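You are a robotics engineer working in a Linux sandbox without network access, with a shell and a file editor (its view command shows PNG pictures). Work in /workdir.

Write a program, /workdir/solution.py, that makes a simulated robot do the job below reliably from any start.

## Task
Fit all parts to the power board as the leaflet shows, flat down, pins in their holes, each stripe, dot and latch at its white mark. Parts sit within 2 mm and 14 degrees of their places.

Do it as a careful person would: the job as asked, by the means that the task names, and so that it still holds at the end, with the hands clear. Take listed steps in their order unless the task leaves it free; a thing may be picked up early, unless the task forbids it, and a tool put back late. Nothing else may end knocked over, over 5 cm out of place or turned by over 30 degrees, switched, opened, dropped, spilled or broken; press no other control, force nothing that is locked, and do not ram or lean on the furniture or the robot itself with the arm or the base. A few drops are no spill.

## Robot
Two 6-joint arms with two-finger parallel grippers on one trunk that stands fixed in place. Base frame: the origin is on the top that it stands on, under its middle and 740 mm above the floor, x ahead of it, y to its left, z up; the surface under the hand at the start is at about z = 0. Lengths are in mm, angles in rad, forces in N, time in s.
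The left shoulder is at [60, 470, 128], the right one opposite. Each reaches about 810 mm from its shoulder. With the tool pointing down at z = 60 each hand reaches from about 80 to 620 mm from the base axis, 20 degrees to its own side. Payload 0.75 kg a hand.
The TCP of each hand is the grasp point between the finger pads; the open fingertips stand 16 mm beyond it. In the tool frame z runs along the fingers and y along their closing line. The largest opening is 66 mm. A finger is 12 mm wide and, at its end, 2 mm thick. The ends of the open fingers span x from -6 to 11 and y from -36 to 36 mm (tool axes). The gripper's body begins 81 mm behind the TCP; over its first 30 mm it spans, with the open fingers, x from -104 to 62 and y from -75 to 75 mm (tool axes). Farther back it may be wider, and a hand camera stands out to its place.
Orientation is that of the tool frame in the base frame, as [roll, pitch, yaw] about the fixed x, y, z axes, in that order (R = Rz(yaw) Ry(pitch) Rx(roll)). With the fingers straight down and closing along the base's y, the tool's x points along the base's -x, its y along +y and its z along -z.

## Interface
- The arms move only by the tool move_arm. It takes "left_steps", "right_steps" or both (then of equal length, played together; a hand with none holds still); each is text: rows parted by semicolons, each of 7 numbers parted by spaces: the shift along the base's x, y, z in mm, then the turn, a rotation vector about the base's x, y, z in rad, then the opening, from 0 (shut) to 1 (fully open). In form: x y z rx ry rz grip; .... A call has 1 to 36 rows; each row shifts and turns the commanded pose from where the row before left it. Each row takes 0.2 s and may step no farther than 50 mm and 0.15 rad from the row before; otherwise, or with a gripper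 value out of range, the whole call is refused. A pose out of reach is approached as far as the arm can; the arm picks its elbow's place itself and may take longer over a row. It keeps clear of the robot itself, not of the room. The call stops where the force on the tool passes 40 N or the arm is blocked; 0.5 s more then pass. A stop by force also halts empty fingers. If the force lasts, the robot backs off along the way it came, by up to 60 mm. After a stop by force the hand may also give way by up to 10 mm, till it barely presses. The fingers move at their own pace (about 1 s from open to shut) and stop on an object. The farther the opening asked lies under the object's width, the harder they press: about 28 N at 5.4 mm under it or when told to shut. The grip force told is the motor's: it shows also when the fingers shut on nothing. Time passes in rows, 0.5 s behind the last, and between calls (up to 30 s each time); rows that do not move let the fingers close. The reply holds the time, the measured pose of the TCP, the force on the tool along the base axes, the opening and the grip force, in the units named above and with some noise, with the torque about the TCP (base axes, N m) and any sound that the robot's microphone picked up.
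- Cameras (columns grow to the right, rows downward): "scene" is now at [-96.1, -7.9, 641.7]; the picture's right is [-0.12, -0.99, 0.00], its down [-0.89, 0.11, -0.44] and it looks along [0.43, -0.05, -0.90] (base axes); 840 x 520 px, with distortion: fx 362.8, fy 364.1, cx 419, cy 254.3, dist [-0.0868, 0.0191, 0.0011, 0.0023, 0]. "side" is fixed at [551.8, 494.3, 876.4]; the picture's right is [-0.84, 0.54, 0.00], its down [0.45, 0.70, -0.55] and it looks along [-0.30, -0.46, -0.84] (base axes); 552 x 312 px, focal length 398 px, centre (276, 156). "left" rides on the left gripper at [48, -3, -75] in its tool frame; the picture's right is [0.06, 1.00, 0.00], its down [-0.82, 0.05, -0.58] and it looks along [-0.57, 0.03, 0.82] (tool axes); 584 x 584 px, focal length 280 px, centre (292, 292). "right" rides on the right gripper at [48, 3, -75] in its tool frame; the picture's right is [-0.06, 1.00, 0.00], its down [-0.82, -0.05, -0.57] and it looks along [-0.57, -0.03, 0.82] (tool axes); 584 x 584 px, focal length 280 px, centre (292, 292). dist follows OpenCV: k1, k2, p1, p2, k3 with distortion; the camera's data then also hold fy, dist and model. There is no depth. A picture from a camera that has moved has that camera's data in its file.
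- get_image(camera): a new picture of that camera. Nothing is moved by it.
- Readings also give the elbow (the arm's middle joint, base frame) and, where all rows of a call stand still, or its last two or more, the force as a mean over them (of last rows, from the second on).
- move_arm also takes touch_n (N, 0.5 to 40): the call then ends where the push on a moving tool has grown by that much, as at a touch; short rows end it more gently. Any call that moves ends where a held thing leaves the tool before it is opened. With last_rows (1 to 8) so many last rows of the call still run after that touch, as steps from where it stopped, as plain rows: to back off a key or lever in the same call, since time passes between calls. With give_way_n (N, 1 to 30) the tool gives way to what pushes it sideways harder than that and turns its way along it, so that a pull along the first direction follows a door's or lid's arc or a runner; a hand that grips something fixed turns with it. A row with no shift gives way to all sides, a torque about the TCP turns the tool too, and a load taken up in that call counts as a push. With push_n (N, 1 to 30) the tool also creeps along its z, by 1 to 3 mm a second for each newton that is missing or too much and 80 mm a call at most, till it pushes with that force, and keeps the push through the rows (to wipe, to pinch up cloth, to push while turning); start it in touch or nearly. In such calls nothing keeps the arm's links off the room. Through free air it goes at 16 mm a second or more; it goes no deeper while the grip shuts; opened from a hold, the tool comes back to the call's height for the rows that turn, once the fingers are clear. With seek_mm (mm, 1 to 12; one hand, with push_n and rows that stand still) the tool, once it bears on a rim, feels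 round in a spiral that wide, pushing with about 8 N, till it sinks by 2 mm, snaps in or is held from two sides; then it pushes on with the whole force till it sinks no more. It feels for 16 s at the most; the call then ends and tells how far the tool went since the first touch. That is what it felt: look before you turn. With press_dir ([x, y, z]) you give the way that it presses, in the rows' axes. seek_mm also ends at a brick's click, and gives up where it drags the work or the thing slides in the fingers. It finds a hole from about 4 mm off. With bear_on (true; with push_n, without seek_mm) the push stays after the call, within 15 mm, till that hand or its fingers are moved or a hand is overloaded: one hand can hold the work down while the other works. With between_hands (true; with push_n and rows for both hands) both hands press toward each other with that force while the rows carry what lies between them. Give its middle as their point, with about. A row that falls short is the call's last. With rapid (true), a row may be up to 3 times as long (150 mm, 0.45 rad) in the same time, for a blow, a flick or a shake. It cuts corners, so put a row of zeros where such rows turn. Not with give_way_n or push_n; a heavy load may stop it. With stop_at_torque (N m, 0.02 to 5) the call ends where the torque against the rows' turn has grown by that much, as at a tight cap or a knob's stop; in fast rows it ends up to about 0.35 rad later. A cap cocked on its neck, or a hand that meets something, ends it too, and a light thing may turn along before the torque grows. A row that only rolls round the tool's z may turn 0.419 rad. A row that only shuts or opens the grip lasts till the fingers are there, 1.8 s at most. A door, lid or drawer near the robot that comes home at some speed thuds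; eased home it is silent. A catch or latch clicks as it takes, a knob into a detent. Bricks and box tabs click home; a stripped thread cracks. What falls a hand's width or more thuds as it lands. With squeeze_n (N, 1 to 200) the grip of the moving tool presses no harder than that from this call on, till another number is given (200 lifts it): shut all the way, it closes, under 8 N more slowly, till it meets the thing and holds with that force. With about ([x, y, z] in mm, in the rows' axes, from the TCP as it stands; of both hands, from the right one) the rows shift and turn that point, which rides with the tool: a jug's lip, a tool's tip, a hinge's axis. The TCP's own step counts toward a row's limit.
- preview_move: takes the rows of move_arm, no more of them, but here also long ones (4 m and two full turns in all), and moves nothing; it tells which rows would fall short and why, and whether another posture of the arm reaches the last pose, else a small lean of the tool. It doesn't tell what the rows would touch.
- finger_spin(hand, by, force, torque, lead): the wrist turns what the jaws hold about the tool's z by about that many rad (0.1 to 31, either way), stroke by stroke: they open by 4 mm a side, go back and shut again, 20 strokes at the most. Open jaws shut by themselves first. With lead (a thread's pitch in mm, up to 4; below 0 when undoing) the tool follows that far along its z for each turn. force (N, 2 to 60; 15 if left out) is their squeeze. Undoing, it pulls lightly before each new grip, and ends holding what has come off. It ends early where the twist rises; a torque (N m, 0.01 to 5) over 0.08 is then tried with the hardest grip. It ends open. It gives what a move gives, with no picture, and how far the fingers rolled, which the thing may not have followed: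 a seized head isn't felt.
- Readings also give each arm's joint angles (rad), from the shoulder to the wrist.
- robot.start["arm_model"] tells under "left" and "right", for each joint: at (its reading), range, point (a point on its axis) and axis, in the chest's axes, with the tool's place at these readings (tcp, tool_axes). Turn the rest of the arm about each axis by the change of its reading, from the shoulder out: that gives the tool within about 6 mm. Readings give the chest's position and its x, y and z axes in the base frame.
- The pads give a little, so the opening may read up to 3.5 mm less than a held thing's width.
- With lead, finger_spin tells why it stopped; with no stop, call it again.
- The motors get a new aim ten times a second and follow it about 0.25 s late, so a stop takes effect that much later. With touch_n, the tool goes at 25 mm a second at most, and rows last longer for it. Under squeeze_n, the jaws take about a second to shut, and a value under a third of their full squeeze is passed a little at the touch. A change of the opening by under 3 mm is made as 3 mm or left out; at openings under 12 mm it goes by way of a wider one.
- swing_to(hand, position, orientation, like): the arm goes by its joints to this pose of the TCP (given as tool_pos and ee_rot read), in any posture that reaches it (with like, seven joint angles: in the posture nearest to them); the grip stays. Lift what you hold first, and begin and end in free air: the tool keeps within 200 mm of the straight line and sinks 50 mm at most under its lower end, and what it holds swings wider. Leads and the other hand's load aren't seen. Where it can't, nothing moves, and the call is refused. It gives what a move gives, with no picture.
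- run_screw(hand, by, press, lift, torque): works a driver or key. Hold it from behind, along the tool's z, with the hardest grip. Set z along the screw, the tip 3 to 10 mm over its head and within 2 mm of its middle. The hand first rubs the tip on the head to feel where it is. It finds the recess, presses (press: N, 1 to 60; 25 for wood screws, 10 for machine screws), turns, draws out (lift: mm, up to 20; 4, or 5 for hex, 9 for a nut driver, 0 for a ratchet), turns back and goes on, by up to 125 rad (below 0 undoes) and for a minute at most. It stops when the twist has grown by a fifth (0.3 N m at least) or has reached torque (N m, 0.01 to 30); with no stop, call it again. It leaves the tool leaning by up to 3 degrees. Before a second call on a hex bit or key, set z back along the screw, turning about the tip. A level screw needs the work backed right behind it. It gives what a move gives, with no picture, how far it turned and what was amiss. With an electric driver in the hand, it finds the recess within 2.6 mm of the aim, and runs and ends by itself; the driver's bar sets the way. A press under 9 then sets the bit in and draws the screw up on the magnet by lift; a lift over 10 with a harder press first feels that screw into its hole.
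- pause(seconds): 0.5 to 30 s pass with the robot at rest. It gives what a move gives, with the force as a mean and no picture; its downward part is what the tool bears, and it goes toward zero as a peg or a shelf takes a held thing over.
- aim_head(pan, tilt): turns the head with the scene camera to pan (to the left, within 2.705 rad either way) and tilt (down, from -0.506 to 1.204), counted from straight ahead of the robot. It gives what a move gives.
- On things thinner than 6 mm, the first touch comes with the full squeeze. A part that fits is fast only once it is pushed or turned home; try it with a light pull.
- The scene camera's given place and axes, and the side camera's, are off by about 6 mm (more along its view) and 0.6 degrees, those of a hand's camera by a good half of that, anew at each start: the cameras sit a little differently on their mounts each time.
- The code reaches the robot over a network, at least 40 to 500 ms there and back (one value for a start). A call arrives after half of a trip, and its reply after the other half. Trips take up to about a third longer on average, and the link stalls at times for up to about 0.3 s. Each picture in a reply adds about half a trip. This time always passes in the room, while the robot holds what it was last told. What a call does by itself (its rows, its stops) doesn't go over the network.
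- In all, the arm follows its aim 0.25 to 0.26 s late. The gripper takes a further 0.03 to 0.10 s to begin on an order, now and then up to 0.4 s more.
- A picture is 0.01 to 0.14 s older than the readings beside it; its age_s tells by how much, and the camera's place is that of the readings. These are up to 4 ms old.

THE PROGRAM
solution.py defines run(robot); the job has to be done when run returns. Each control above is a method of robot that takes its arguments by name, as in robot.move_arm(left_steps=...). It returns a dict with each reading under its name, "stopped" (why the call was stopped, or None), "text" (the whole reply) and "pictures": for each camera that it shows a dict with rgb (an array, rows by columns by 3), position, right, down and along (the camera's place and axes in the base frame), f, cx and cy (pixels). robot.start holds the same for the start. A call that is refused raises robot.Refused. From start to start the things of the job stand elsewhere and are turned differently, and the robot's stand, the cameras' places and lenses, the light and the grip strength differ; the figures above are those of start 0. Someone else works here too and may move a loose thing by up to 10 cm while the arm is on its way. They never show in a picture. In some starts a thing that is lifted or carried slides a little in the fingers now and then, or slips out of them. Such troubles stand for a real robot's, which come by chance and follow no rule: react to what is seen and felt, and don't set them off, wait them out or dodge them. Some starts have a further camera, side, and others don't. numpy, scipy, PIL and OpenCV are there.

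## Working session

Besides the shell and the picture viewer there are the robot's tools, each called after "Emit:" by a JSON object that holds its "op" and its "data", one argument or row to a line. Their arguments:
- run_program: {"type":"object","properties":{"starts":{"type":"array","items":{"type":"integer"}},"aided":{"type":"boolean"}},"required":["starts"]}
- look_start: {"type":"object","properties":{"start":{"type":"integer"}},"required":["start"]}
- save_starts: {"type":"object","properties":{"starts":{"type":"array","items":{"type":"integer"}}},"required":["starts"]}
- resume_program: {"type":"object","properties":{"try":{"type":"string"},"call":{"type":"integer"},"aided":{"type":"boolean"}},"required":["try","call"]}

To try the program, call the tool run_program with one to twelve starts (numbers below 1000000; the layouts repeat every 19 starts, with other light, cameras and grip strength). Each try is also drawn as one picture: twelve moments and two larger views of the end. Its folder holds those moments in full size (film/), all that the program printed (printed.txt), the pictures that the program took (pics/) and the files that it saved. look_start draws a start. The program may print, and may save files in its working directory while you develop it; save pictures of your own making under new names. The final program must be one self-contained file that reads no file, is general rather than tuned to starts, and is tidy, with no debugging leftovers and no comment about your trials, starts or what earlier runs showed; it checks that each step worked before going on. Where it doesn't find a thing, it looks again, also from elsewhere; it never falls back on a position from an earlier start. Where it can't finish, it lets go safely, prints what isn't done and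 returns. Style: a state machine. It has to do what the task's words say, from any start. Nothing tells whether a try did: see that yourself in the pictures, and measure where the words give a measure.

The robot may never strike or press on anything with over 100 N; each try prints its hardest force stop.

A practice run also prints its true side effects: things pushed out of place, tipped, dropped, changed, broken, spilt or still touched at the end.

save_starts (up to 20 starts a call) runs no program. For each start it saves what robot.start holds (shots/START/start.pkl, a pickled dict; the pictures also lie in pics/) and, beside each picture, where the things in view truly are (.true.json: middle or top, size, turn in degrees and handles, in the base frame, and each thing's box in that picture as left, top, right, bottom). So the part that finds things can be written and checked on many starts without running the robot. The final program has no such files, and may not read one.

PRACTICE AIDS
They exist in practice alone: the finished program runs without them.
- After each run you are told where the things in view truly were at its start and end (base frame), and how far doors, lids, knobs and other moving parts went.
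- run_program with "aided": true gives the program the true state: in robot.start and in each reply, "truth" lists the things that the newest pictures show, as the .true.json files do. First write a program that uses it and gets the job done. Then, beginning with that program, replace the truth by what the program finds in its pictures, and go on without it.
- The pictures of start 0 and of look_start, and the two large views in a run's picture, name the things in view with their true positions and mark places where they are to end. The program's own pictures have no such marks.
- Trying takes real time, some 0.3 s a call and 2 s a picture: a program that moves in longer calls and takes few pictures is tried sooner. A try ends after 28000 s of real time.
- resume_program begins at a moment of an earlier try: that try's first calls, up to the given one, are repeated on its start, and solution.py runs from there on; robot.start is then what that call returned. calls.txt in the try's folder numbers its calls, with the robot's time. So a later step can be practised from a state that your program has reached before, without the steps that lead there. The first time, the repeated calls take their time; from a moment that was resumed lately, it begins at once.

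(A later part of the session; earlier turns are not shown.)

```bash
cd /workdir; ls; ls dev tmp runs; cat dev/kin.py; cat dev/drv.py
```

```text
dev
pics
runs
shots
solution.py
start0
tmp
dev:
__pycache__
drv.py
kin.py

runs:
002_start2
003_start0
004_start0
004_start1
004_start17
005_start0
006_start0
007_start0
007_start1
007_start17
007_start8

tmp:
a.png
b.png
c.png
crops.pkl
err0.py
err1.py
errdata.pkl
holes.pkl
homs.pkl
homs2.pkl
keep.pkl
keep.py
keep2.py
lag.py
map0.py
map1.py
map2.py
mont.py
mosaic.png
rect.py
sc0.png
sc12.png
sc16.png
sc4.png
sc8.png
sfm.py
tab.py
top.txt
v1.py
v2.py
import numpy as np
from scipy.spatial.transform import Rotation as Rot
SIDE={'left':1.0,'right':-1.0}
LO=np.array([-3.05433,-1.81514,0.03491,-3.05433,-1.8326,-3.05433])
HI=np.array([3.05433,1.22173,3.10669,3.05433,2.19911,3.05433])
def rx(a): c,s=np.cos(a),np.sin(a); return np.array([[1,0,0],[0,c,-s],[0,s,c]])
def ry(a): c,s=np.cos(a),np.sin(a); return np.array([[c,0,s],[0,1,0],[-s,0,c]])
def rz(a): c,s=np.cos(a),np.sin(a); return np.array([[c,-s,0],[s,c,0],[0,0,1]])
def pose(R,p):
    T=np.eye(4); T[:3,:3]=R; T[:3,3]=p; return T
def inv(T):
    return pose(T[:3,:3].T,-T[:3,:3].T@T[:3,3])
UP=np.array([59.55,0,300.]); FORE=300.; HAND=199.7
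def fk(h,q,frames=False):
    s=-SIDE[h]
    sh=np.array([60,470*SIDE[h],128.])
    R1=rz(s*q[0]); R2=R1@ry(q[1]); el=sh+R2@UP
    R3=R2@ry(q[2]); wr=el+R3[:,2]*FORE
    R4=R3@rz(s*q[3]); R5=R4@ry(q[4]); R6=R5@rz(s*q[5])
    T=pose(R6,wr+R6[:,2]*HAND)
    if frames: return T,np.array([sh,sh,el,wr,wr,wr]),np.array([s*R1[:,2],R2[:,1],R3[:,1],s*R4[:,2],R5[:,1],s*R6[:,2]])
    return T
def wrap(a): return (a+np.pi)%(2*np.pi)-np.pi
def ik(h,T):
    s=-SIDE[h]
    w=T[:3,3]-T[:3,2]*HAND-np.array([60,470*SIDE[h],128.])
    a=np.arctan2(w[1],w[0]); r=np.hypot(w[0],w[1]); d=np.linalg.norm(w); L=np.linalg.norm(UP)
    c=(d*d-L*L-FORE**2)/(2*L*FORE)
    if abs(c)>1: return []
    bend=np.arccos(c); o=np.arctan2(UP[0],UP[2])
    q2=np.arctan2(r,w[2])-np.arctan2(FORE*np.sin(bend),L+FORE*np.cos(bend))-o
    q3=bend+o
    M=(rz(a)@ry(q2+q3)).T@T[:3,:3]
    out=[]
    for g in (1,-1):
        q5=g*np.arccos(np.clip(M[2,2],-1,1))
        q4=np.arctan2(g*M[1,2],g*M[0,2]); q6=np.arctan2(g*M[2,1],-g*M[2,0])
        out.append(np.array([s*a,q2,q3,s*q4,q5,s*q6]))
    return out
def q6(r,h): return np.delete(np.array(r[h+'_joint angles'],float),2)
def tool(r,h): return pose(Rot.from_euler('xyz',r[h+'_ee_rot']).as_matrix(),r[h+'_tool_pos'])
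def diff(A,B): return np.r_[A[:3,3]-B[:3,3],Rot.from_matrix(A[:3,:3]@B[:3,:3].T).as_rotvec()]
def campose(p): return pose(np.array([p['right'],p['down'],p['along']]).T,p['position'])
import pickle, time
from kin import *
np.set_printoptions(precision=3,suppress=True,linewidth=170)
DOWN=np.diag([-1.,1.,-1.])
CAM={h:pose(np.array([[0.0594*s,-0.8165,-0.574],[0.9982,0.0486*s,0.0343*s],[0,-0.575,0.818]]),[48,-2.9*s,-75]) for h,s in SIDE.items()}
for h in CAM: CAM[h][:3,:3]=Rot.from_matrix(CAM[h][:3,:3]).as_matrix()
class Drv:
    def __init__(s,robot):
        s.r=robot; s.last=robot.start; s.log=[]
        s.cmd={h:q6(robot.start,h) for h in SIDE}; s.g={h:1.0 for h in SIDE}
    def rows(s,h,q,g,lin=40,ang=0.13):
        q0=s.cmd[h]; n=1
        while True:
            Ts=[fk(h,q0+(q-q0)*k/n) for k in range(n+1)]
            D=np.array([diff(b,a) for a,b in zip(Ts,Ts[1:])])
            if np.linalg.norm(D[:,:3],axis=1).max()<lin and np.linalg.norm(D[:,3:],axis=1).max()<ang: break
            n+=1
        return ['%.3f %.3f %.3f %.5f %.5f %.5f %.3f'%(*d,g) for d in D]
    def goq(s,h,q,g=None,still=0,lin=40,ang=0.13,**kw):
        if g is not None: s.g[h]=g
        rows=s.rows(h,q,s.g[h],lin,ang)+['0 0 0 0 0 0 %.3f'%s.g[h]]*still
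        for i in range(0,len(rows),36):
            r=s.r.move_arm(**{h+'_steps':'; '.join(rows[i:i+36])},**kw)
        s.cmd[h]=q.copy(); s.last=r
        s.log.append(('move',h,q.copy(),{k:v for k,v in r.items() if k!='pictures'}))
        extra=[l for l in r['text'].split('\n') if l.split(':')[0] not in r]
        if extra or r['stopped']: print('   !',r['stopped'],extra)
        return r
    def solve(s,h,T,m=0.08):
        c=[q for q in ik(h,T)[:1] if (q>LO+m).all() and (q<HI-m).all()]
        return c[0] if c else None
    def pic(s,c,tag=None):
        r=s.r.get_image(camera=c)
        s.log.append(('pic',c,r['pictures'][c],{k:v for k,v in s.last.items() if k!='pictures'},tag,r.get('truth')))
        return r['pictures'][c]
    def save(s): pickle.dump(s.log,open('log.pkl','wb'))
def look_pose(h,target,dist,R):
    C=pose(R,[0,0,0])@CAM[h]
    return pose(R,np.array(target)-C[:3,2]*dist-C[:3,3])
```

```bash
cd /workdir; cat solution.py; ls start0 start0/pics; nproc; free -g
```

```text
import sys; sys.path.insert(0,'/workdir/dev')
from drv import *
BOX=np.array([[x,y,z,1] for x in(-104,62) for y in(-75,75) for z in(-81,-111)]+[[0,y,16,1] for y in(-36,36)],float)
def run(robot):
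    d=Drv(robot); f=open('out.txt','w')
    def P(*a): print(*a,file=f,flush=True)
    tr=robot.start['truth']
    b=[t for t in tr if t['name']=='power board'][0]
    c=np.array(b['centre']); c[2]=24
    mx=310 if c[0]<340 else 360
    extra={(310,-90):[('heat sink 2',[455,-85,18]),('bulk',[468,275,14])],(265,-22):[('heat sink 2',[455,-130,18]),('bulk',[300,365,12])],(253,-159):[('heat sink 2',[390,-171,28]),('bulk',[345,205,30])],(360,-90):[('heat sink 2',[500,-270,20]),('bulk',[355,325,12])]}[int(c[0]),int(b['yaw'])]
    parts=[(t['name'],t['centre']) for t in tr if t is not b]+extra
    rng=np.random.default_rng(1)
    park={h:np.array([0.1,-0.5,1.7,0,1.7,0]) for h in SIDE}
    def ok(h,q):
        if q is None or q[0]>1.3 or abs(q[3])>1.5 or q[4]<0.3: return False
        p=(BOX@fk(h,q).T)
        if p[:,2].min()<52 or (p[:,0]-0.577*p[:,2]).max()>mx+168-18: return False
        if np.hypot(*fk(h,q)[:2,3])<110 or np.hypot(p[:,0],p[:,1]).min()<85 or np.hypot(*(fk(h,q)[:2,3]-[60,470*SIDE[h]]))<185: return False
        return True
    def go(h,q,g=None):
        if not all(ok(h,d.cmd[h]+(q-d.cmd[h])*k) for k in np.linspace(0.1,1,10)):
            for a in (d.cmd[h].copy(),q.copy()):
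                T=fk(h,a); T[2,3]+=70; T[0,3]-=15; v=d.solve(h,T)
                if v is not None: d.goq(h,v)
        return d.goq(h,q,g)
    for h in SIDE: d.goq(h,park[h])
    d.pic('scene')
    for h in SIDE:
        n=0
        while n<10:
            yaw=(n/9-.5)*4-SIDE[h]*0.9; R=rz(yaw)@ry(rng.uniform(-0.7,0.7))@rx(rng.uniform(-.3,.3))@DOWN
            T=look_pose(h,c+[rng.uniform(-70,50),rng.uniform(-100,100),0],rng.uniform(150,240),R)
            q=d.solve(h,T)
            if not ok(h,q): continue
            go(h,q); n+=1; d.pic(h,'calib')
        if c[0]==310:
            go(h,d.solve(h,pose(ry(-0.6)@DOWN,[440,SIDE[h]*150,130])))
            for g in (1,.8,.6,.4,.2,0,1):
                d.goq(h,d.cmd[h],g,still=6); d.pic(h,'fingers')
        for name,p in parts:
            if (p[1]>0)!=(h=='left'): continue
            for k in range(4):
                best=None
                for _ in range(300):
                    az=k*np.pi/2+rng.uniform(-.6,.6); R=rz(az)@ry(rng.uniform(-0.6,0.3))@DOWN
                    dist=rng.uniform(105,190); T=look_pose(h,p,dist,R); T[:3,3]+=(T@CAM[h])[:3,1]*rng.uniform(-5,35)
                    q=d.solve(h,T)
                    if ok(h,q) and (best is None or dist<best[0]): best=(dist,q)
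                if best is None: continue
                go(h,best[1]); d.pic(h,(name,p))
        go(h,d.solve(h,pose(rz(-SIDE[h]*0.9)@DOWN,[300,SIDE[h]*200,200])))
        d.goq(h,park[h])
    if c[0]==310:
        d.goq('right',d.solve('right',pose(rz(1.57)@ry(-0.95)@DOWN,[280,-170,180])))
        for yaw in (-1.57-1.2,-1.57,-0.8,0,0.8,1.57):
            d.goq('left',d.solve('left',pose(rz(yaw)@DOWN,[280,40,130])),g=0.4 if yaw==0 else 1,still=4); d.pic('right','gripper')
    d.save()
start0:
pics

start0/pics:
000_left.json
000_left.png
000_right.json
000_right.png
000_scene.json
000_scene.png
000_side.json
000_side.png
2
               total        used        free      shared  buff/cache   available
Mem:               3           0           3           0           0           3
Swap:              0           0           0
```

View /workdir/start0/pics/000_scene.png

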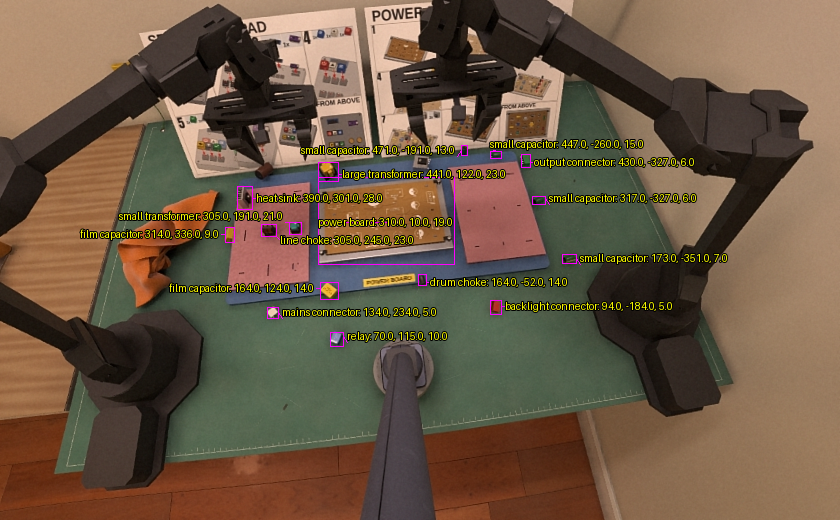

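View /workdir/tmp/mosaic.png

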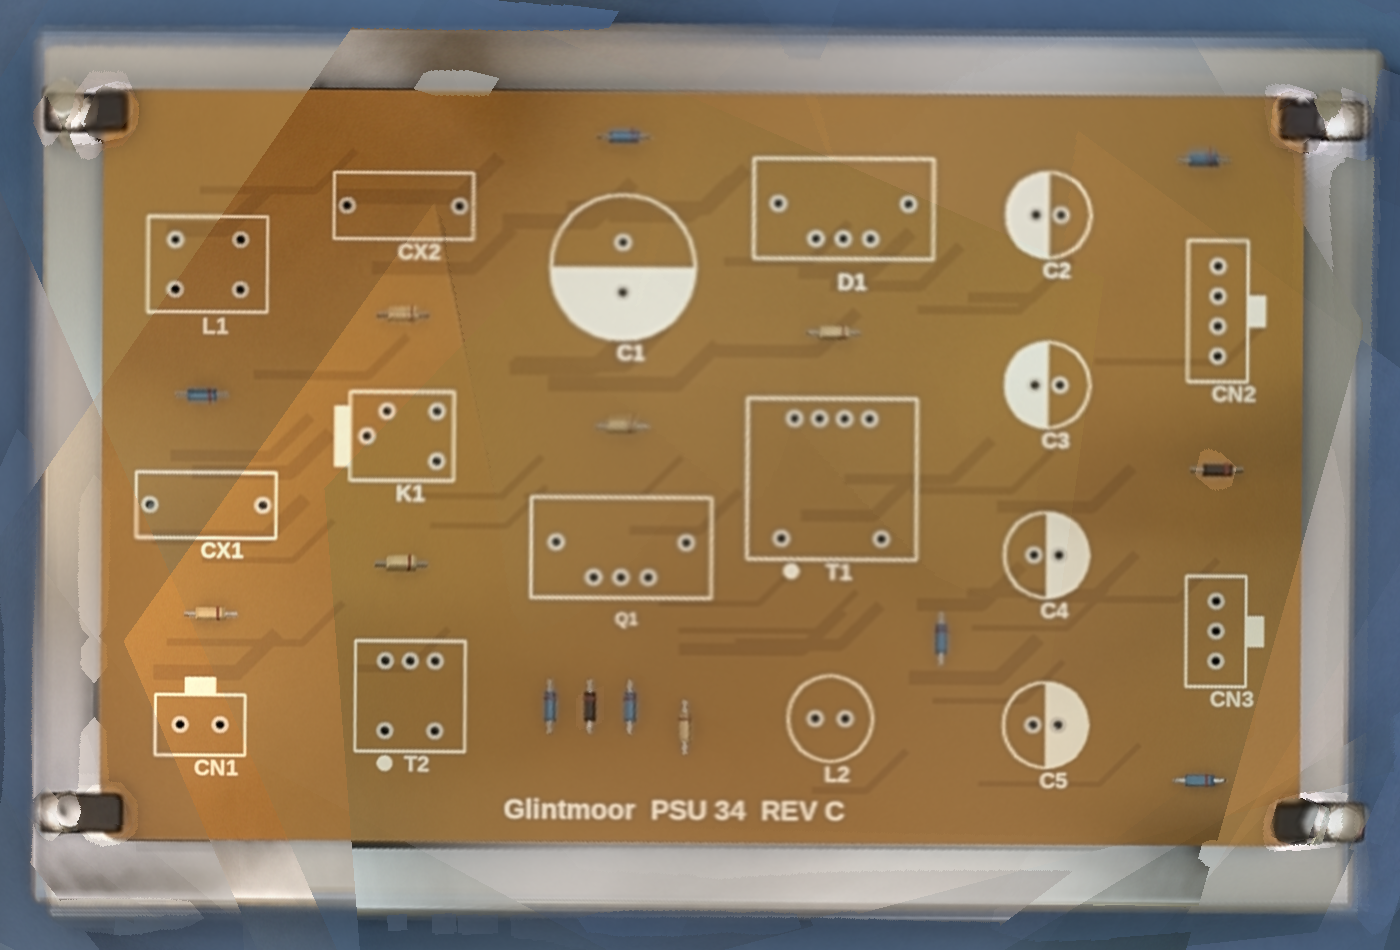

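```bash
cd /workdir; cat tmp/mont.py; cat tmp/err0.py; cat tmp/err1.py; cat tmp/tab.py; cat tmp/top.txt | head -60; ls shots/0 shots/0/pics
```

```text
import sys,cv2,numpy as np
def mont(files,out,cols=3,rot=True,scale=1.0,crop=None):
    ims=[]
    for f in files:
        im=cv2.imread(f) if isinstance(f,str) else f
        if crop: im=im[crop[1]:crop[3],crop[0]:crop[2]]
        if rot: im=im[::-1,::-1]
        im=cv2.resize(im,None,fx=scale,fy=scale,interpolation=cv2.INTER_CUBIC)
        if isinstance(f,str): cv2.putText(im,f.split('/')[-1][:-4],(3,14),0,0.45,(0,255,255),1)
        ims.append(im)
    h=max(i.shape[0] for i in ims); w=max(i.shape[1] for i in ims)
    ims=[cv2.copyMakeBorder(i,0,h-i.shape[0],0,w-i.shape[1],0) for i in ims]
    while len(ims)%cols: ims.append(np.zeros_like(ims[0]))
    cv2.imwrite(out,np.vstack([np.hstack(ims[i:i+cols]) for i in range(0,len(ims),cols)]))
if __name__=='__main__':
    import argparse
    a=argparse.ArgumentParser(); a.add_argument('files',nargs='+'); a.add_argument('-o',default='/workdir/tmp/a.png'); a.add_argument('-c',type=int,default=3); a.add_argument('-n',action='store_true'); a.add_argument('-s',type=float,default=1); a.add_argument('--crop',default=None)
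    a=a.parse_args(); mont(a.files,a.o,a.c,not a.n,a.s,[int(v) for v in a.crop.split(',')] if a.crop else None)
import sys; sys.path.insert(0,'/workdir/dev')
from drv import *
import cv2
from scipy.optimize import least_squares
out=pickle.load(open('/workdir/tmp/homs2.pkl','rb')); P,R,c,s=pickle.load(open('/workdir/tmp/holes.pkl','rb'))
Ls={r:pickle.load(open(f'/workdir/runs/{r}/log.pkl','rb')) for r in set(o[0] for o in out)}
BP={'004_start0':((310,10),-90),'004_start1':((360,-40),-90),'004_start17':((265,16),-22)}
K=np.array([[279.6,0,291.5],[0,279.6,291.5],[0,0,1]])
pts=np.vstack(list(P.values())); met=(pts-c)@R.T*s+[0.2,0]
data={}
for run,i,cc,H in out:
    e=Ls[run][i]; h=e[1]
    uv=np.c_[pts,np.ones(len(pts))]@H.T; uv=uv[:,:2]/uv[:,2:]
    ok=(uv>0).all(1)&(uv<584).all(1)
    _,rv,tv=cv2.solvePnP(np.c_[met,0*met[:,0]][ok],uv[ok],K,None,flags=cv2.SOLVEPNP_IPPE)
    rv,tv=cv2.solvePnPRefineLM(np.c_[met,0*met[:,0]][ok],uv[ok],K,None,rv,tv)
    CB=inv(pose(cv2.Rodrigues(rv)[0],tv.ravel()))
    B=pose(rz(np.radians(BP[run][1])),[*BP[run][0],21])
    prev=[x for x in Ls[run][:i] if x[0]=='move' and x[1]==h]
    data.setdefault((run,h),[]).append(dict(q=q6(e[3],h),CB=CB,B=B,C=campose(e[2]),T=tool(e[3],h),dq=q6(e[3],h)-q6(prev[-2][3],h)))
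pickle.dump(data,open('/workdir/tmp/errdata.pkl','wb'))
for k,D in data.items():
    h=k[1]
    print(k, 'cam in tool',np.mean([diff(inv(d['T'])@d['C'],CAM[h]) for d in D],0),np.std([diff(inv(d['T'])@d['C'],CAM[h]) for d in D],0))
    if k[0]!='004_start1': continue
    for d in D[:14]:
        Tt=d['B']@d['CB']@inv(CAM[h]); qq=ik(h,Tt)[0]
        print(d['q'],diff(Tt,fk(h,d['q']))*[1,1,1,57.3,57.3,57.3],np.degrees(qq-d['q']).round(2),np.sign(d['dq']).astype(int))
import sys; sys.path.insert(0,'/workdir/dev')
from drv import *
from scipy.optimize import least_squares
data=pickle.load(open('/workdir/tmp/errdata.pkl','rb'))
def expm(x): return pose(Rot.from_rotvec(x[3:]).as_matrix(),x[:3])
def torque(h,q):
    T,P,A=fk(h,q,True)
    ms=[((P[1]+P[2])/2,0.8,1),(P[2]*0.55+P[3]*0.45,0.75,2),((T@[-8,0,-130,1])[:3],0.9,5)]
    return np.array([sum(m*9.81e-3*np.cross(c-P[j],[0,0,-1])@A[j] for c,m,k in ms if k>=j) for j in range(6)])
for run in ('004_start0','004_start1','004_start17'):
  for use in ('oc','ocg','ocgb','ocgbs'):
    def res(x,ret=False):
        out=[]
        for n,h in enumerate(SIDE):
            y=x[6+n*30:36+n*30]
            for d in data[run,h]:
                tq=d.setdefault('tq',None)
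                if tq is None: tq=d['tq']=torque(h,d['q'])
                q=d['q']+y[:6]
                if 'g' in use: q=q+y[12:18]*tq
                if 'b' in use: q=q+y[18:24]*np.sign(d['dq'])
                if 's' in use: q=q+y[24:30]*np.tanh(tq/0.05)
                e=diff(d['B']@expm(x[:6])@d['CB'],fk(h,q)@expm(y[6:12])@CAM[h])
                out.append(e)
        out=np.array(out)
        if ret: return out
        pri=np.r_[[.3,.3,3,.002,.002,.005],np.tile(np.r_[[.04]*6,[4]*3,[.008]*3,[.02]*6,[.01]*6,[.01]*6],2)]
        return np.r_[(out/[.4,.4,.4,.002,.002,.002]).ravel(),x/pri]
    s=least_squares(res,np.zeros(66),loss='soft_l1',x_scale='jac'); x=s.x
    r=res(x,True)*[1,1,1,57.3,57.3,57.3]
    print(run,use,r[:22].std(0),r[22:].std(0))
    if use in('ocgbs',):
        print(' board',x[:6])
        for n in range(2):
            y=x[6+n*30:36+n*30]; print(' off',np.degrees(y[:6]),'cam',y[6:9],np.degrees(y[9:12]),'\n  g',np.degrees(y[12:18]),'b',np.degrees(y[18:24]),'s',np.degrees(y[24:]))
import json,glob,collections
allp=collections.defaultdict(list)
for s in range(19):
    d={}
    for f in glob.glob(f'shots/{s}/pics/*.true.json'):
        for t in json.load(open(f))['things']:
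            d[(t['name'],tuple(t['centre']))]=t
    print(s,len(d),end='; ')
    for k,t in d.items(): allp[t['name']].append((s,t))
print()
for n,l in allp.items():
    print(n,l[0][1]['size'],set(k for _,t in l for k in t))
    print('  '+' | '.join(f"{s}:{int(t['centre'][0])},{int(t['centre'][1])},{int(t['centre'][2])} y{int(t['yaw'])} t{t['tilt']}" for s,t in l))
top - 17:55:22 up 12 min,  0 users,  load average: 0.07, 0.02, 0.00
Tasks: 91 total, 1 running, 90 sleep, 0 d-sleep, 0 stopped, 0 zombie
%Cpu(s):  7.3 us,  2.4 sy,  0.0 ni, 90.2 id,  0.0 wa,  0.0 hi,  0.0 si,  0.0 st 
MiB Mem :   3984.7 total,   3569.9 free,    446.6 used,    179.1 buff/cache     
MiB Swap:      0.0 total,      0.0 free,      0.0 used.   3538.1 avail Mem 

  PID USER      PR  NI    VIRT    RES    SHR S  %CPU  %MEM     TIME+ COMMAND
 1187 agent     20   0  260032  83760  35056 S   9.9   2.1   0:00.38 python3.13
 1184 agent     20   0   19892  16232   8812 S   5.0   0.4   0:00.08 python3.13
    1 root      10 -10   68800  15852  10072 S   0.0   0.4   0:02.80 process_a+
    2 root      20   0       0      0      0 S   0.0   0.0   0:00.00 kthreadd
    3 root      20   0       0      0      0 S   0.0   0.0   0:00.00 pool_work+
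    4 root       0 -20       0      0      0 I   0.0   0.0   0:00.00 kworker/R+
    5 root       0 -20       0      0      0 I   0.0   0.0   0:00.00 kworker/R+
    6 root       0 -20       0      0      0 I   0.0   0.0   0:00.00 kworker/R+
shots/0:
pics
start.pkl

shots/0/pics:
000_left.json
000_left.png
000_left.true.json
000_right.json
000_right.png
000_right.true.json
000_scene.json
000_scene.png
000_scene.true.json
000_side.json
000_side.png
000_side.true.json
```

```bash
cd /workdir; export PYTHONPATH=.:$PYTHONPATH; python3 tmp/tab.py; cat tmp/v2.py; python3 -c "
import pickle
c=pickle.load(open('tmp/crops.pkl','rb'))
for k,v in c.items(): print(k,len(v),type(v[0]), getattr(v[0],'shape',None))
"
```

```text
0 16; 1 16; 2 16; 3 16; 4 16; 5 16; 6 16; 7 16; 8 16; 9 16; 10 16; 11 16; 12 16; 13 16; 14 16; 15 16; 16 16; 17 16; 18 16; 
power board [268.0, 178.0, 21.0] {'tilt', 'size', 'box', 'name', 'foot_top_z', 'centre', 'yaw'}
  0:310,10,19 y-90 t0 | 1:360,-40,19 y-90 t0 | 2:360,10,19 y-90 t0 | 3:310,10,19 y-90 t0 | 4:360,-40,19 y-90 t0 | 5:360,-40,19 y-90 t0 | 6:360,-40,19 y-90 t0 | 7:310,10,19 y-90 t0 | 8:253,-42,19 y-159 t0 | 9:310,10,19 y-90 t0 | 10:310,10,19 y-90 t0 | 11:360,-40,19 y-90 t0 | 12:360,-40,19 y-90 t0 | 13:360,-40,19 y-90 t0 | 14:360,-40,19 y-90 t0 | 15:310,10,19 y-90 t0 | 16:360,-40,19 y-90 t0 | 17:265,16,19 y-22 t0 | 18:310,10,19 y-90 t0
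mains connector [16.0, 12.0, 18.0] {'tilt', 'size', 'box', 'name', 'foot_top_z', 'centre', 'yaw'}
  0:134,234,5 y-56 t70 | 1:185,190,5 y-109 t70 | 2:204,296,8 y-104 t17 | 3:196,336,8 y179 t105 | 4:252,295,6 y-166 t90 | 5:223,183,14 y-135 t90 | 6:245,66,13 y-43 t70 | 7:142,327,6 y107 t90 | 8:155,126,7 y93 t96 | 9:202,356,9 y0 t180 | 10:130,87,6 y80 t90 | 11:118,158,5 y-74 t70 | 12:158,118,5 y34 t70 | 13:218,197,13 y149 t70 | 14:200,254,8 y65 t90 | 15:115,285,5 y80 t70 | 16:239,139,19 y177 t0 | 17:236,186,19 y-180 t0 | 18:221,299,18 y-90 t0
output connector [26.0, 12.0, 18.0] {'tilt', 'size', 'name', 'foot_top_z', 'centre', 'yaw'}
  0:430,-327,6 y178 t90 | 1:441,-329,18 y-90 t0 | 2:318,-269,19 y-11 t0 | 3:312,-328,6 y11 t90 | 4:498,-323,13 y-124 t70 | 5:492,-270,13 y106 t70 | 6:488,-375,5 y-166 t70 | 7:429,-329,6 y-5 t90 | 8:324,-379,6 y17 t90 | 9:471,-290,9 y-73 t180 | 10:447,-238,13 y-172 t70 | 11:499,-310,13 y127 t70 | 12:485,-382,13 y128 t90 | 13:486,-383,6 y0 t90 | 14:491,-369,5 y-179 t70 | 15:446,-217,13 y136 t70 | 16:490,-335,13 y77 t70 | 17:334,-316,7 y174 t95 | 18:453,-226,13 y-159 t70
backlight connector [20.0, 12.0, 18.0] {'tilt', 'size', 'name', 'foot_top_z', 'centre', 'yaw'}
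  0:94,-184,5 y-18 t70 | 1:261,-451,5 y-168 t70 | 2:188,-274,5 y-131 t70 | 3:188,-410,5 y-10 t70 | 4:299,-399,5 y-90 t70 | 5:196,-355,5 y150 t70 | 6:230,-267,18 y-24 t10 | 7:203,-342,5 y47 t70 | 8:222,-409,5 y8 t70 | 9:125,-336,5 y50 t70 | 10:172,-242,14 y-82 t90 | 11:293,-415,5 y-4 t70 | 12:194,-311,9 y119 t180 | 13:299,-404,5 y-6 t70 | 14:273,-425,5 y-140 t70 | 15:230,-366,5 y120 t70 | 16:303,-400,5 y-27 t70 | 17:175,-341,5 y15 t70 | 18:60,-253,5 y-67 t70
relay [19.0, 16.0, 20.0] {'tilt', 'size', 'box', 'name', 'foot_top_z', 'centre', 'yaw'}
  0:70,115,10 y-26 t0 | 1:173,120,10 y-78 t0 | 2:270,191,20 y0 t0 | 3:180,195,20 y35 t0 | 4:121,151,10 y130 t0 | 5:204,307,8 y43 t90 | 6:227,115,18 y12 t0 | 7:169,73,18 y-14 t0 | 8:50,79,10 y26 t0 | 9:98,258,10 y-8 t0 | 10:143,239,10 y8 t90 | 11:197,209,10 y-5 t90 | 12:247,42,18 y114 t0 | 13:177,80,10 y43 t0 | 14:223,-3,18 y128 t0 | 15:82,136,10 y-62 t0 | 16:151,76,10 y161 t0 | 17:117,216,10 y107 t0 | 18:194,150,18 y-89 t0
drum choke [13.0, 13.0, 20.0] {'tilt', 'size', 'box', 'name', 'foot_top_z', 'centre', 'yaw'}
  0:164,-52,14 y-81 t90 | 1:240,-36,15 y-97 t90 | 2:218,148,14 y170 t90 | 3:180,36,14 y37 t90 | 4:195,-227,7 y-165 t90 | 5:238,-181,14 y-45 t90 | 6:225,-124,14 y81 t90 | 7:126,14,7 y-141 t90 | 8:145,-220,6 y-87 t90 | 9:82,-107,7 y25 t90 | 10:207,-38,14 y-117 t90 | 11:157,-165,7 y-156 t90 | 12:219,-242,14 y2 t90 | 13:173,-188,7 y5 t90 | 14:230,-120,14 y-127 t90 | 15:173,-105,14 y-12 t90 | 16:198,41,6 y173 t90 | 17:220,-171,20 y-90 t0 | 18:199,40,15 y-45 t90
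film capacitor [26.0, 11.0, 24.0] {'tilt', 'size', 'box', 'name', 'foot_top_z', 'centre', 'yaw'}
  0:164,124,14 y-134 t90 | 0:314,336,9 y-1 t40 | 1:202,41,10 y71 t65 | 1:355,249,22 y0 t0 | 2:240,16,14 y80 t90 | 2:355,299,22 y0 t0 | 3:154,338,10 y107 t90 | 3:343,260,20 y177 t90 | 4:219,73,14 y9 t90 | 4:355,249,22 y0 t0 | 5:227,-42,14 y73 t90 | 5:355,249,22 y0 t0 | 6:161,87,6 y-166 t90 | 6:468,286,13 y30 t61 | 7:156,-61,12 y-9 t94 | 7:460,281,14 y-84 t90 | 8:153,273,11 y0 t90 | 8:390,301,12 y-174 t180 | 9:165,16,14 y-17 t90 | 9:305,299,22 y0 t0 | 10:108,-12,6 y30 t90 | 10:450,291,14 y-146 t90 | 11:194,168,9 y41 t80 | 11:309,272,20 y93 t90 | 12:164,177,6 y-72 t90 | 12:510,220,14 y-97 t90 | 13:203,281,11 y-128 t119 | 13:319,300,12 y-166 t180 | 14:240,-56,14 y12 t90 | 14:473,285,13 y-86 t90 | 15:212,344,10 y-115 t90 | 15:428,348,12 y169 t180 | 16:243,-94,14 y150 t90 | 16:355,249,22 y0 t0 | 17:176,286,14 y-77 t93 | 17:305,299,22 y0 t0 | 18:98,212,6 y-146 t90 | 18:446,255,14 y5 t90
line choke [22.0, 17.0, 26.0] {'tilt', 'size', 'box', 'name', 'foot_top_z', 'centre', 'yaw'}
  0:305,245,23 y-90 t0 | 1:355,195,23 y-90 t0 | 2:355,245,23 y-90 t0 | 3:305,245,23 y-90 t0 | 4:355,195,23 y-90 t0 | 5:353,301,11 y-86 t90 | 6:355,195,23 y-90 t0 | 7:305,245,23 y-90 t0 | 8:470,259,12 y94 t61 | 9:305,245,23 y-90 t0 | 10:305,245,23 y-90 t0 | 11:355,195,23 y-90 t0 | 12:298,301,8 y16 t91 | 13:355,195,23 y-90 t0 | 14:421,195,23 y-46 t0 | 15:350,359,8 y-170 t91 | 16:362,305,8 y9 t91 | 17:305,245,23 y-90 t0 | 18:305,245,23 y-90 t0
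small transformer [20.0, 20.0, 22.0] {'tilt', 'size', 'box', 'name', 'foot_top_z', 'centre', 'yaw'}
  0:305,191,21 y90 t0 | 1:326,138,21 y-123 t0 | 2:388,197,21 y-90 t1 | 3:438,-69,19 y-34 t0 | 4:484,-28,19 y166 t0 | 5:355,141,21 y90 t0 | 6:458,145,21 y-54 t0 | 7:366,172,21 y-1 t0 | 8:453,128,19 y-13 t0 | 9:305,191,21 y90 t0 | 10:427,68,19 y-88 t0 | 11:429,137,21 y-110 t0 | 12:520,33,11 y121 t95 | 13:483,152,20 y-56 t5 | 14:483,42,19 y46 t0 | 15:448,52,19 y7 t0 | 16:478,-32,19 y-128 t0 | 17:470,73,10 y0 t80 | 18:471,39,13 y101 t89
large transformer [32.0, 30.0, 30.0] {'tilt', 'size', 'box', 'name', 'foot_top_z', 'centre', 'yaw'}
  0:441,122,23 y29 t0 | 1:490,138,24 y146 t3 | 2:488,194,24 y108 t3 | 3:438,42,23 y135 t0 | 4:517,178,20 y30 t59 | 5:482,149,25 y-42 t0 | 6:484,68,23 y-105 t0 | 7:432,194,25 y160 t0 | 8:390,141,25 y-90 t0 | 9:437,181,25 y-47 t0 | 10:390,191,25 y-90 t0 | 11:517,24,20 y152 t61 | 12:477,140,25 y-158 t0 | 13:491,89,23 y71 t0 | 14:440,141,25 y-90 t0 | 15:435,134,23 y139 t0 | 16:479,-94,23 y87 t0 | 17:390,191,25 y-90 t0 | 18:446,209,23 y-107 t0
small capacitor [13.0, 13.0, 26.0] {'tilt', 'size', 'box', 'name', 'foot_top_z', 'centre', 'yaw'}
  0:173,-351,7 y9 t90 | 0:471,-191,13 y84 t180 | 0:447,-260,15 y3 t90 | 0:317,-327,6 y-163 t90 | 1:152,-369,7 y24 t90 | 1:499,-116,14 y103 t90 | 1:471,-369,8 y-180 t97 | 1:515,-325,12 y66 t120 | 2:209,-346,7 y-77 t90 | 2:321,-178,23 y0 t0 | 2:355,-225,22 y0 t0 | 2:506,-316,13 y-175 t4 | 3:94,-193,7 y110 t90 | 3:357,-175,23 y-174 t0 | 3:443,-291,14 y45 t90 | 3:364,-284,23 y-106 t0 | 4:150,-301,7 y-38 t90 | 4:520,37,6 y151 t90 | 4:355,-275,22 y0 t0 | 4:343,-431,7 y92 t90 | 5:155,-273,7 y163 t90 | 5:482,-203,17 y77 t68 | 5:524,-319,6 y176 t90 | 5:398,-323,23 y-45 t0 | 6:234,-371,6 y30 t90 | 6:355,-221,22 y-90 t0 | 6:481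,-333,17 y83 t65 | 6:414,-336,23 y-180 t0 | 7:133,-244,7 y29 t90 | 7:420,130,15 y-30 t90 | 7:393,-321,7 y83 t90 | 7:468,-237,6 y16 t90 | 8:94,-291,7 y17 t90 | 8:451,-16,14 y-108 t90 | 8:281,-366,11 y172 t35 | 8:470,-323,10 y-140 t76 | 9:228,-327,6 y-1 t90 | 9:421,-76,14 y-139 t90 | 9:305,-225,22 y0 t0 | 9:268,-315,12 y169 t16 | 10:253,-387,7 y-141 t90 | 10:443,-67,14 y-52 t90 | 10:342,-269,23 y-180 t0 | 10:381,-270,23 y-143 t0 | 11:227,-265,17 y-89 t68 | 11:474,-173,14 y-8 t90 | 11:318,-333,23 y0 t0 | 11:483,-388,7 y168 t90 | 12:267,-410,7 y-45 t90 | 12:465,-107,14 y-154 t90 | 12:360,-369,8 y-178 t95 | 12:526,-316,7 y179 t90 | 13:222,-418,7 y-43 t90 | 13:401,-207,23 y180 t0 | 13:322,-275,23 y31 t0 | 13:499,-259,14 y131 t90 | 14:188,-347,6 y87 t90 | 14:413,-226,23 y-151 t0 | 14:369,-323,23 y135 t0 | 14:441,-383,7 y22 t90 | 15:152,-309,6 y-150 t90 | 15:473,97,6 y-13 t90 | 15:369,-333,7 y168 t90 | 15:270,-283,23 y0 t0 | 16:180,-265,7 y7 t90 | 16:355,-221,22 y-90 t0 | 16:436,-376,7 y92 t90 | 16:519,-277,8 y-90 t96 | 17:168,-270,14 y30 t90 | 17:305,-171,22 y-90 t0 | 17:388,-224,23 y0 t0 | 17:255,-270,23 y-37 t0 | 18:91,-216,7 y20 t90 | 18:474,-183,7 y0 t90 | 18:442,-292,14 y91 t90 | 18:278,-325,6 y175 t90
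heat sink [34.0, 17.0, 37.0] {'tilt', 'size', 'box', 'name', 'foot_top_z', 'centre', 'yaw'}
  0:390,301,28 y0 t0 | 1:484,244,27 y103 t5 | 2:466,361,9 y-24 t90 | 3:314,364,9 y16 t90 | 4:410,308,9 y179 t90 | 5:445,320,9 y173 t90 | 6:362,285,16 y-180 t32 | 7:390,301,28 y0 t0 | 8:354,306,9 y-20 t90 | 9:390,302,28 y0 t0 | 10:404,358,9 y-159 t90 | 11:440,251,28 y0 t0 | 12:401,310,9 y24 t90 | 13:438,304,9 y48 t90 | 14:440,252,28 y0 t0 | 15:459,256,17 y-152 t90 | 16:440,251,28 y0 t0 | 17:456,306,17 y-92 t90 | 18:463,318,16 y-88 t116
from drv import *
import cv2,sys
sys.path.insert(0,'../tmp'); from mont import mont
import collections
D=collections.defaultdict(list)
for s in (0,17,8,1):
    L=pickle.load(open(f'../runs/007_start{s}/log.pkl','rb'))
    for i,e in enumerate(L):
        if e[0]=='pic' and isinstance(e[4],tuple):
            q=inv(campose(e[2]))@[*e[4][1],1]; u=q[:2]/q[2]*279.6+292
            w=int(279.6*34/q[2])
            c=cv2.getRectSubPix(e[2]['rgb'][:,:,::-1].copy(),(2*w,2*w),tuple(u))
            c=cv2.resize(c[::-1,::-1],(280,280),interpolation=cv2.INTER_CUBIC); c=(255*(c/255.)**0.75).astype(np.uint8)
            cv2.putText(c,f'{s}:{i}',(2,12),0,.4,(0,255,255))
            D[e[4][0].replace(' 2','')].append(c)
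pickle.dump(D,open('../tmp/crops.pkl','wb'))
print({k:len(v) for k,v in D.items()})
mont(D['mains connector'][:12]+D['output connector'][-12:]+D['backlight connector'][-6:],'../tmp/a.png',6,rot=False)
mont(D['relay'][-6:]+D['drum choke'][:6]+D['film capacitor'][:6]+D['line choke'][4:16],'../tmp/b.png',6,rot=False)
mont(D['small transformer'][2:8]+D['large transformer'][2:8]+D['heat sink'][:12]+D['bulk'][4:10],'../tmp/c.png',6,rot=False)
mains connector 16 <class 'numpy.ndarray'> (280, 280, 3)
relay 12 <class 'numpy.ndarray'> (280, 280, 3)
film capacitor 32 <class 'numpy.ndarray'> (280, 280, 3)
line choke 16 <class 'numpy.ndarray'> (280, 280, 3)
small transformer 16 <class 'numpy.ndarray'> (280, 280, 3)
large transformer 16 <class 'numpy.ndarray'> (280, 280, 3)
heat sink 32 <class 'numpy.ndarray'> (280, 280, 3)
bulk 16 <class 'numpy.ndarray'> (280, 280, 3)
output connector 16 <class 'numpy.ndarray'> (280, 280, 3)
backlight connector 12 <class 'numpy.ndarray'> (280, 280, 3)
drum choke 16 <class 'numpy.ndarray'> (280, 280, 3)
small capacitor 59 <class 'numpy.ndarray'> (280, 280, 3)
```

```bash
cd /workdir/dev; export PYTHONPATH=.:$PYTHONPATH; python3 ../tmp/v2.py
```

```text
{'mains connector': 16, 'relay': 12, 'film capacitor': 32, 'line choke': 16, 'small transformer': 16, 'large transformer': 16, 'heat sink': 32, 'bulk': 16, 'output connector': 16, 'backlight connector': 12, 'drum choke': 16, 'small capacitor': 59}
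```

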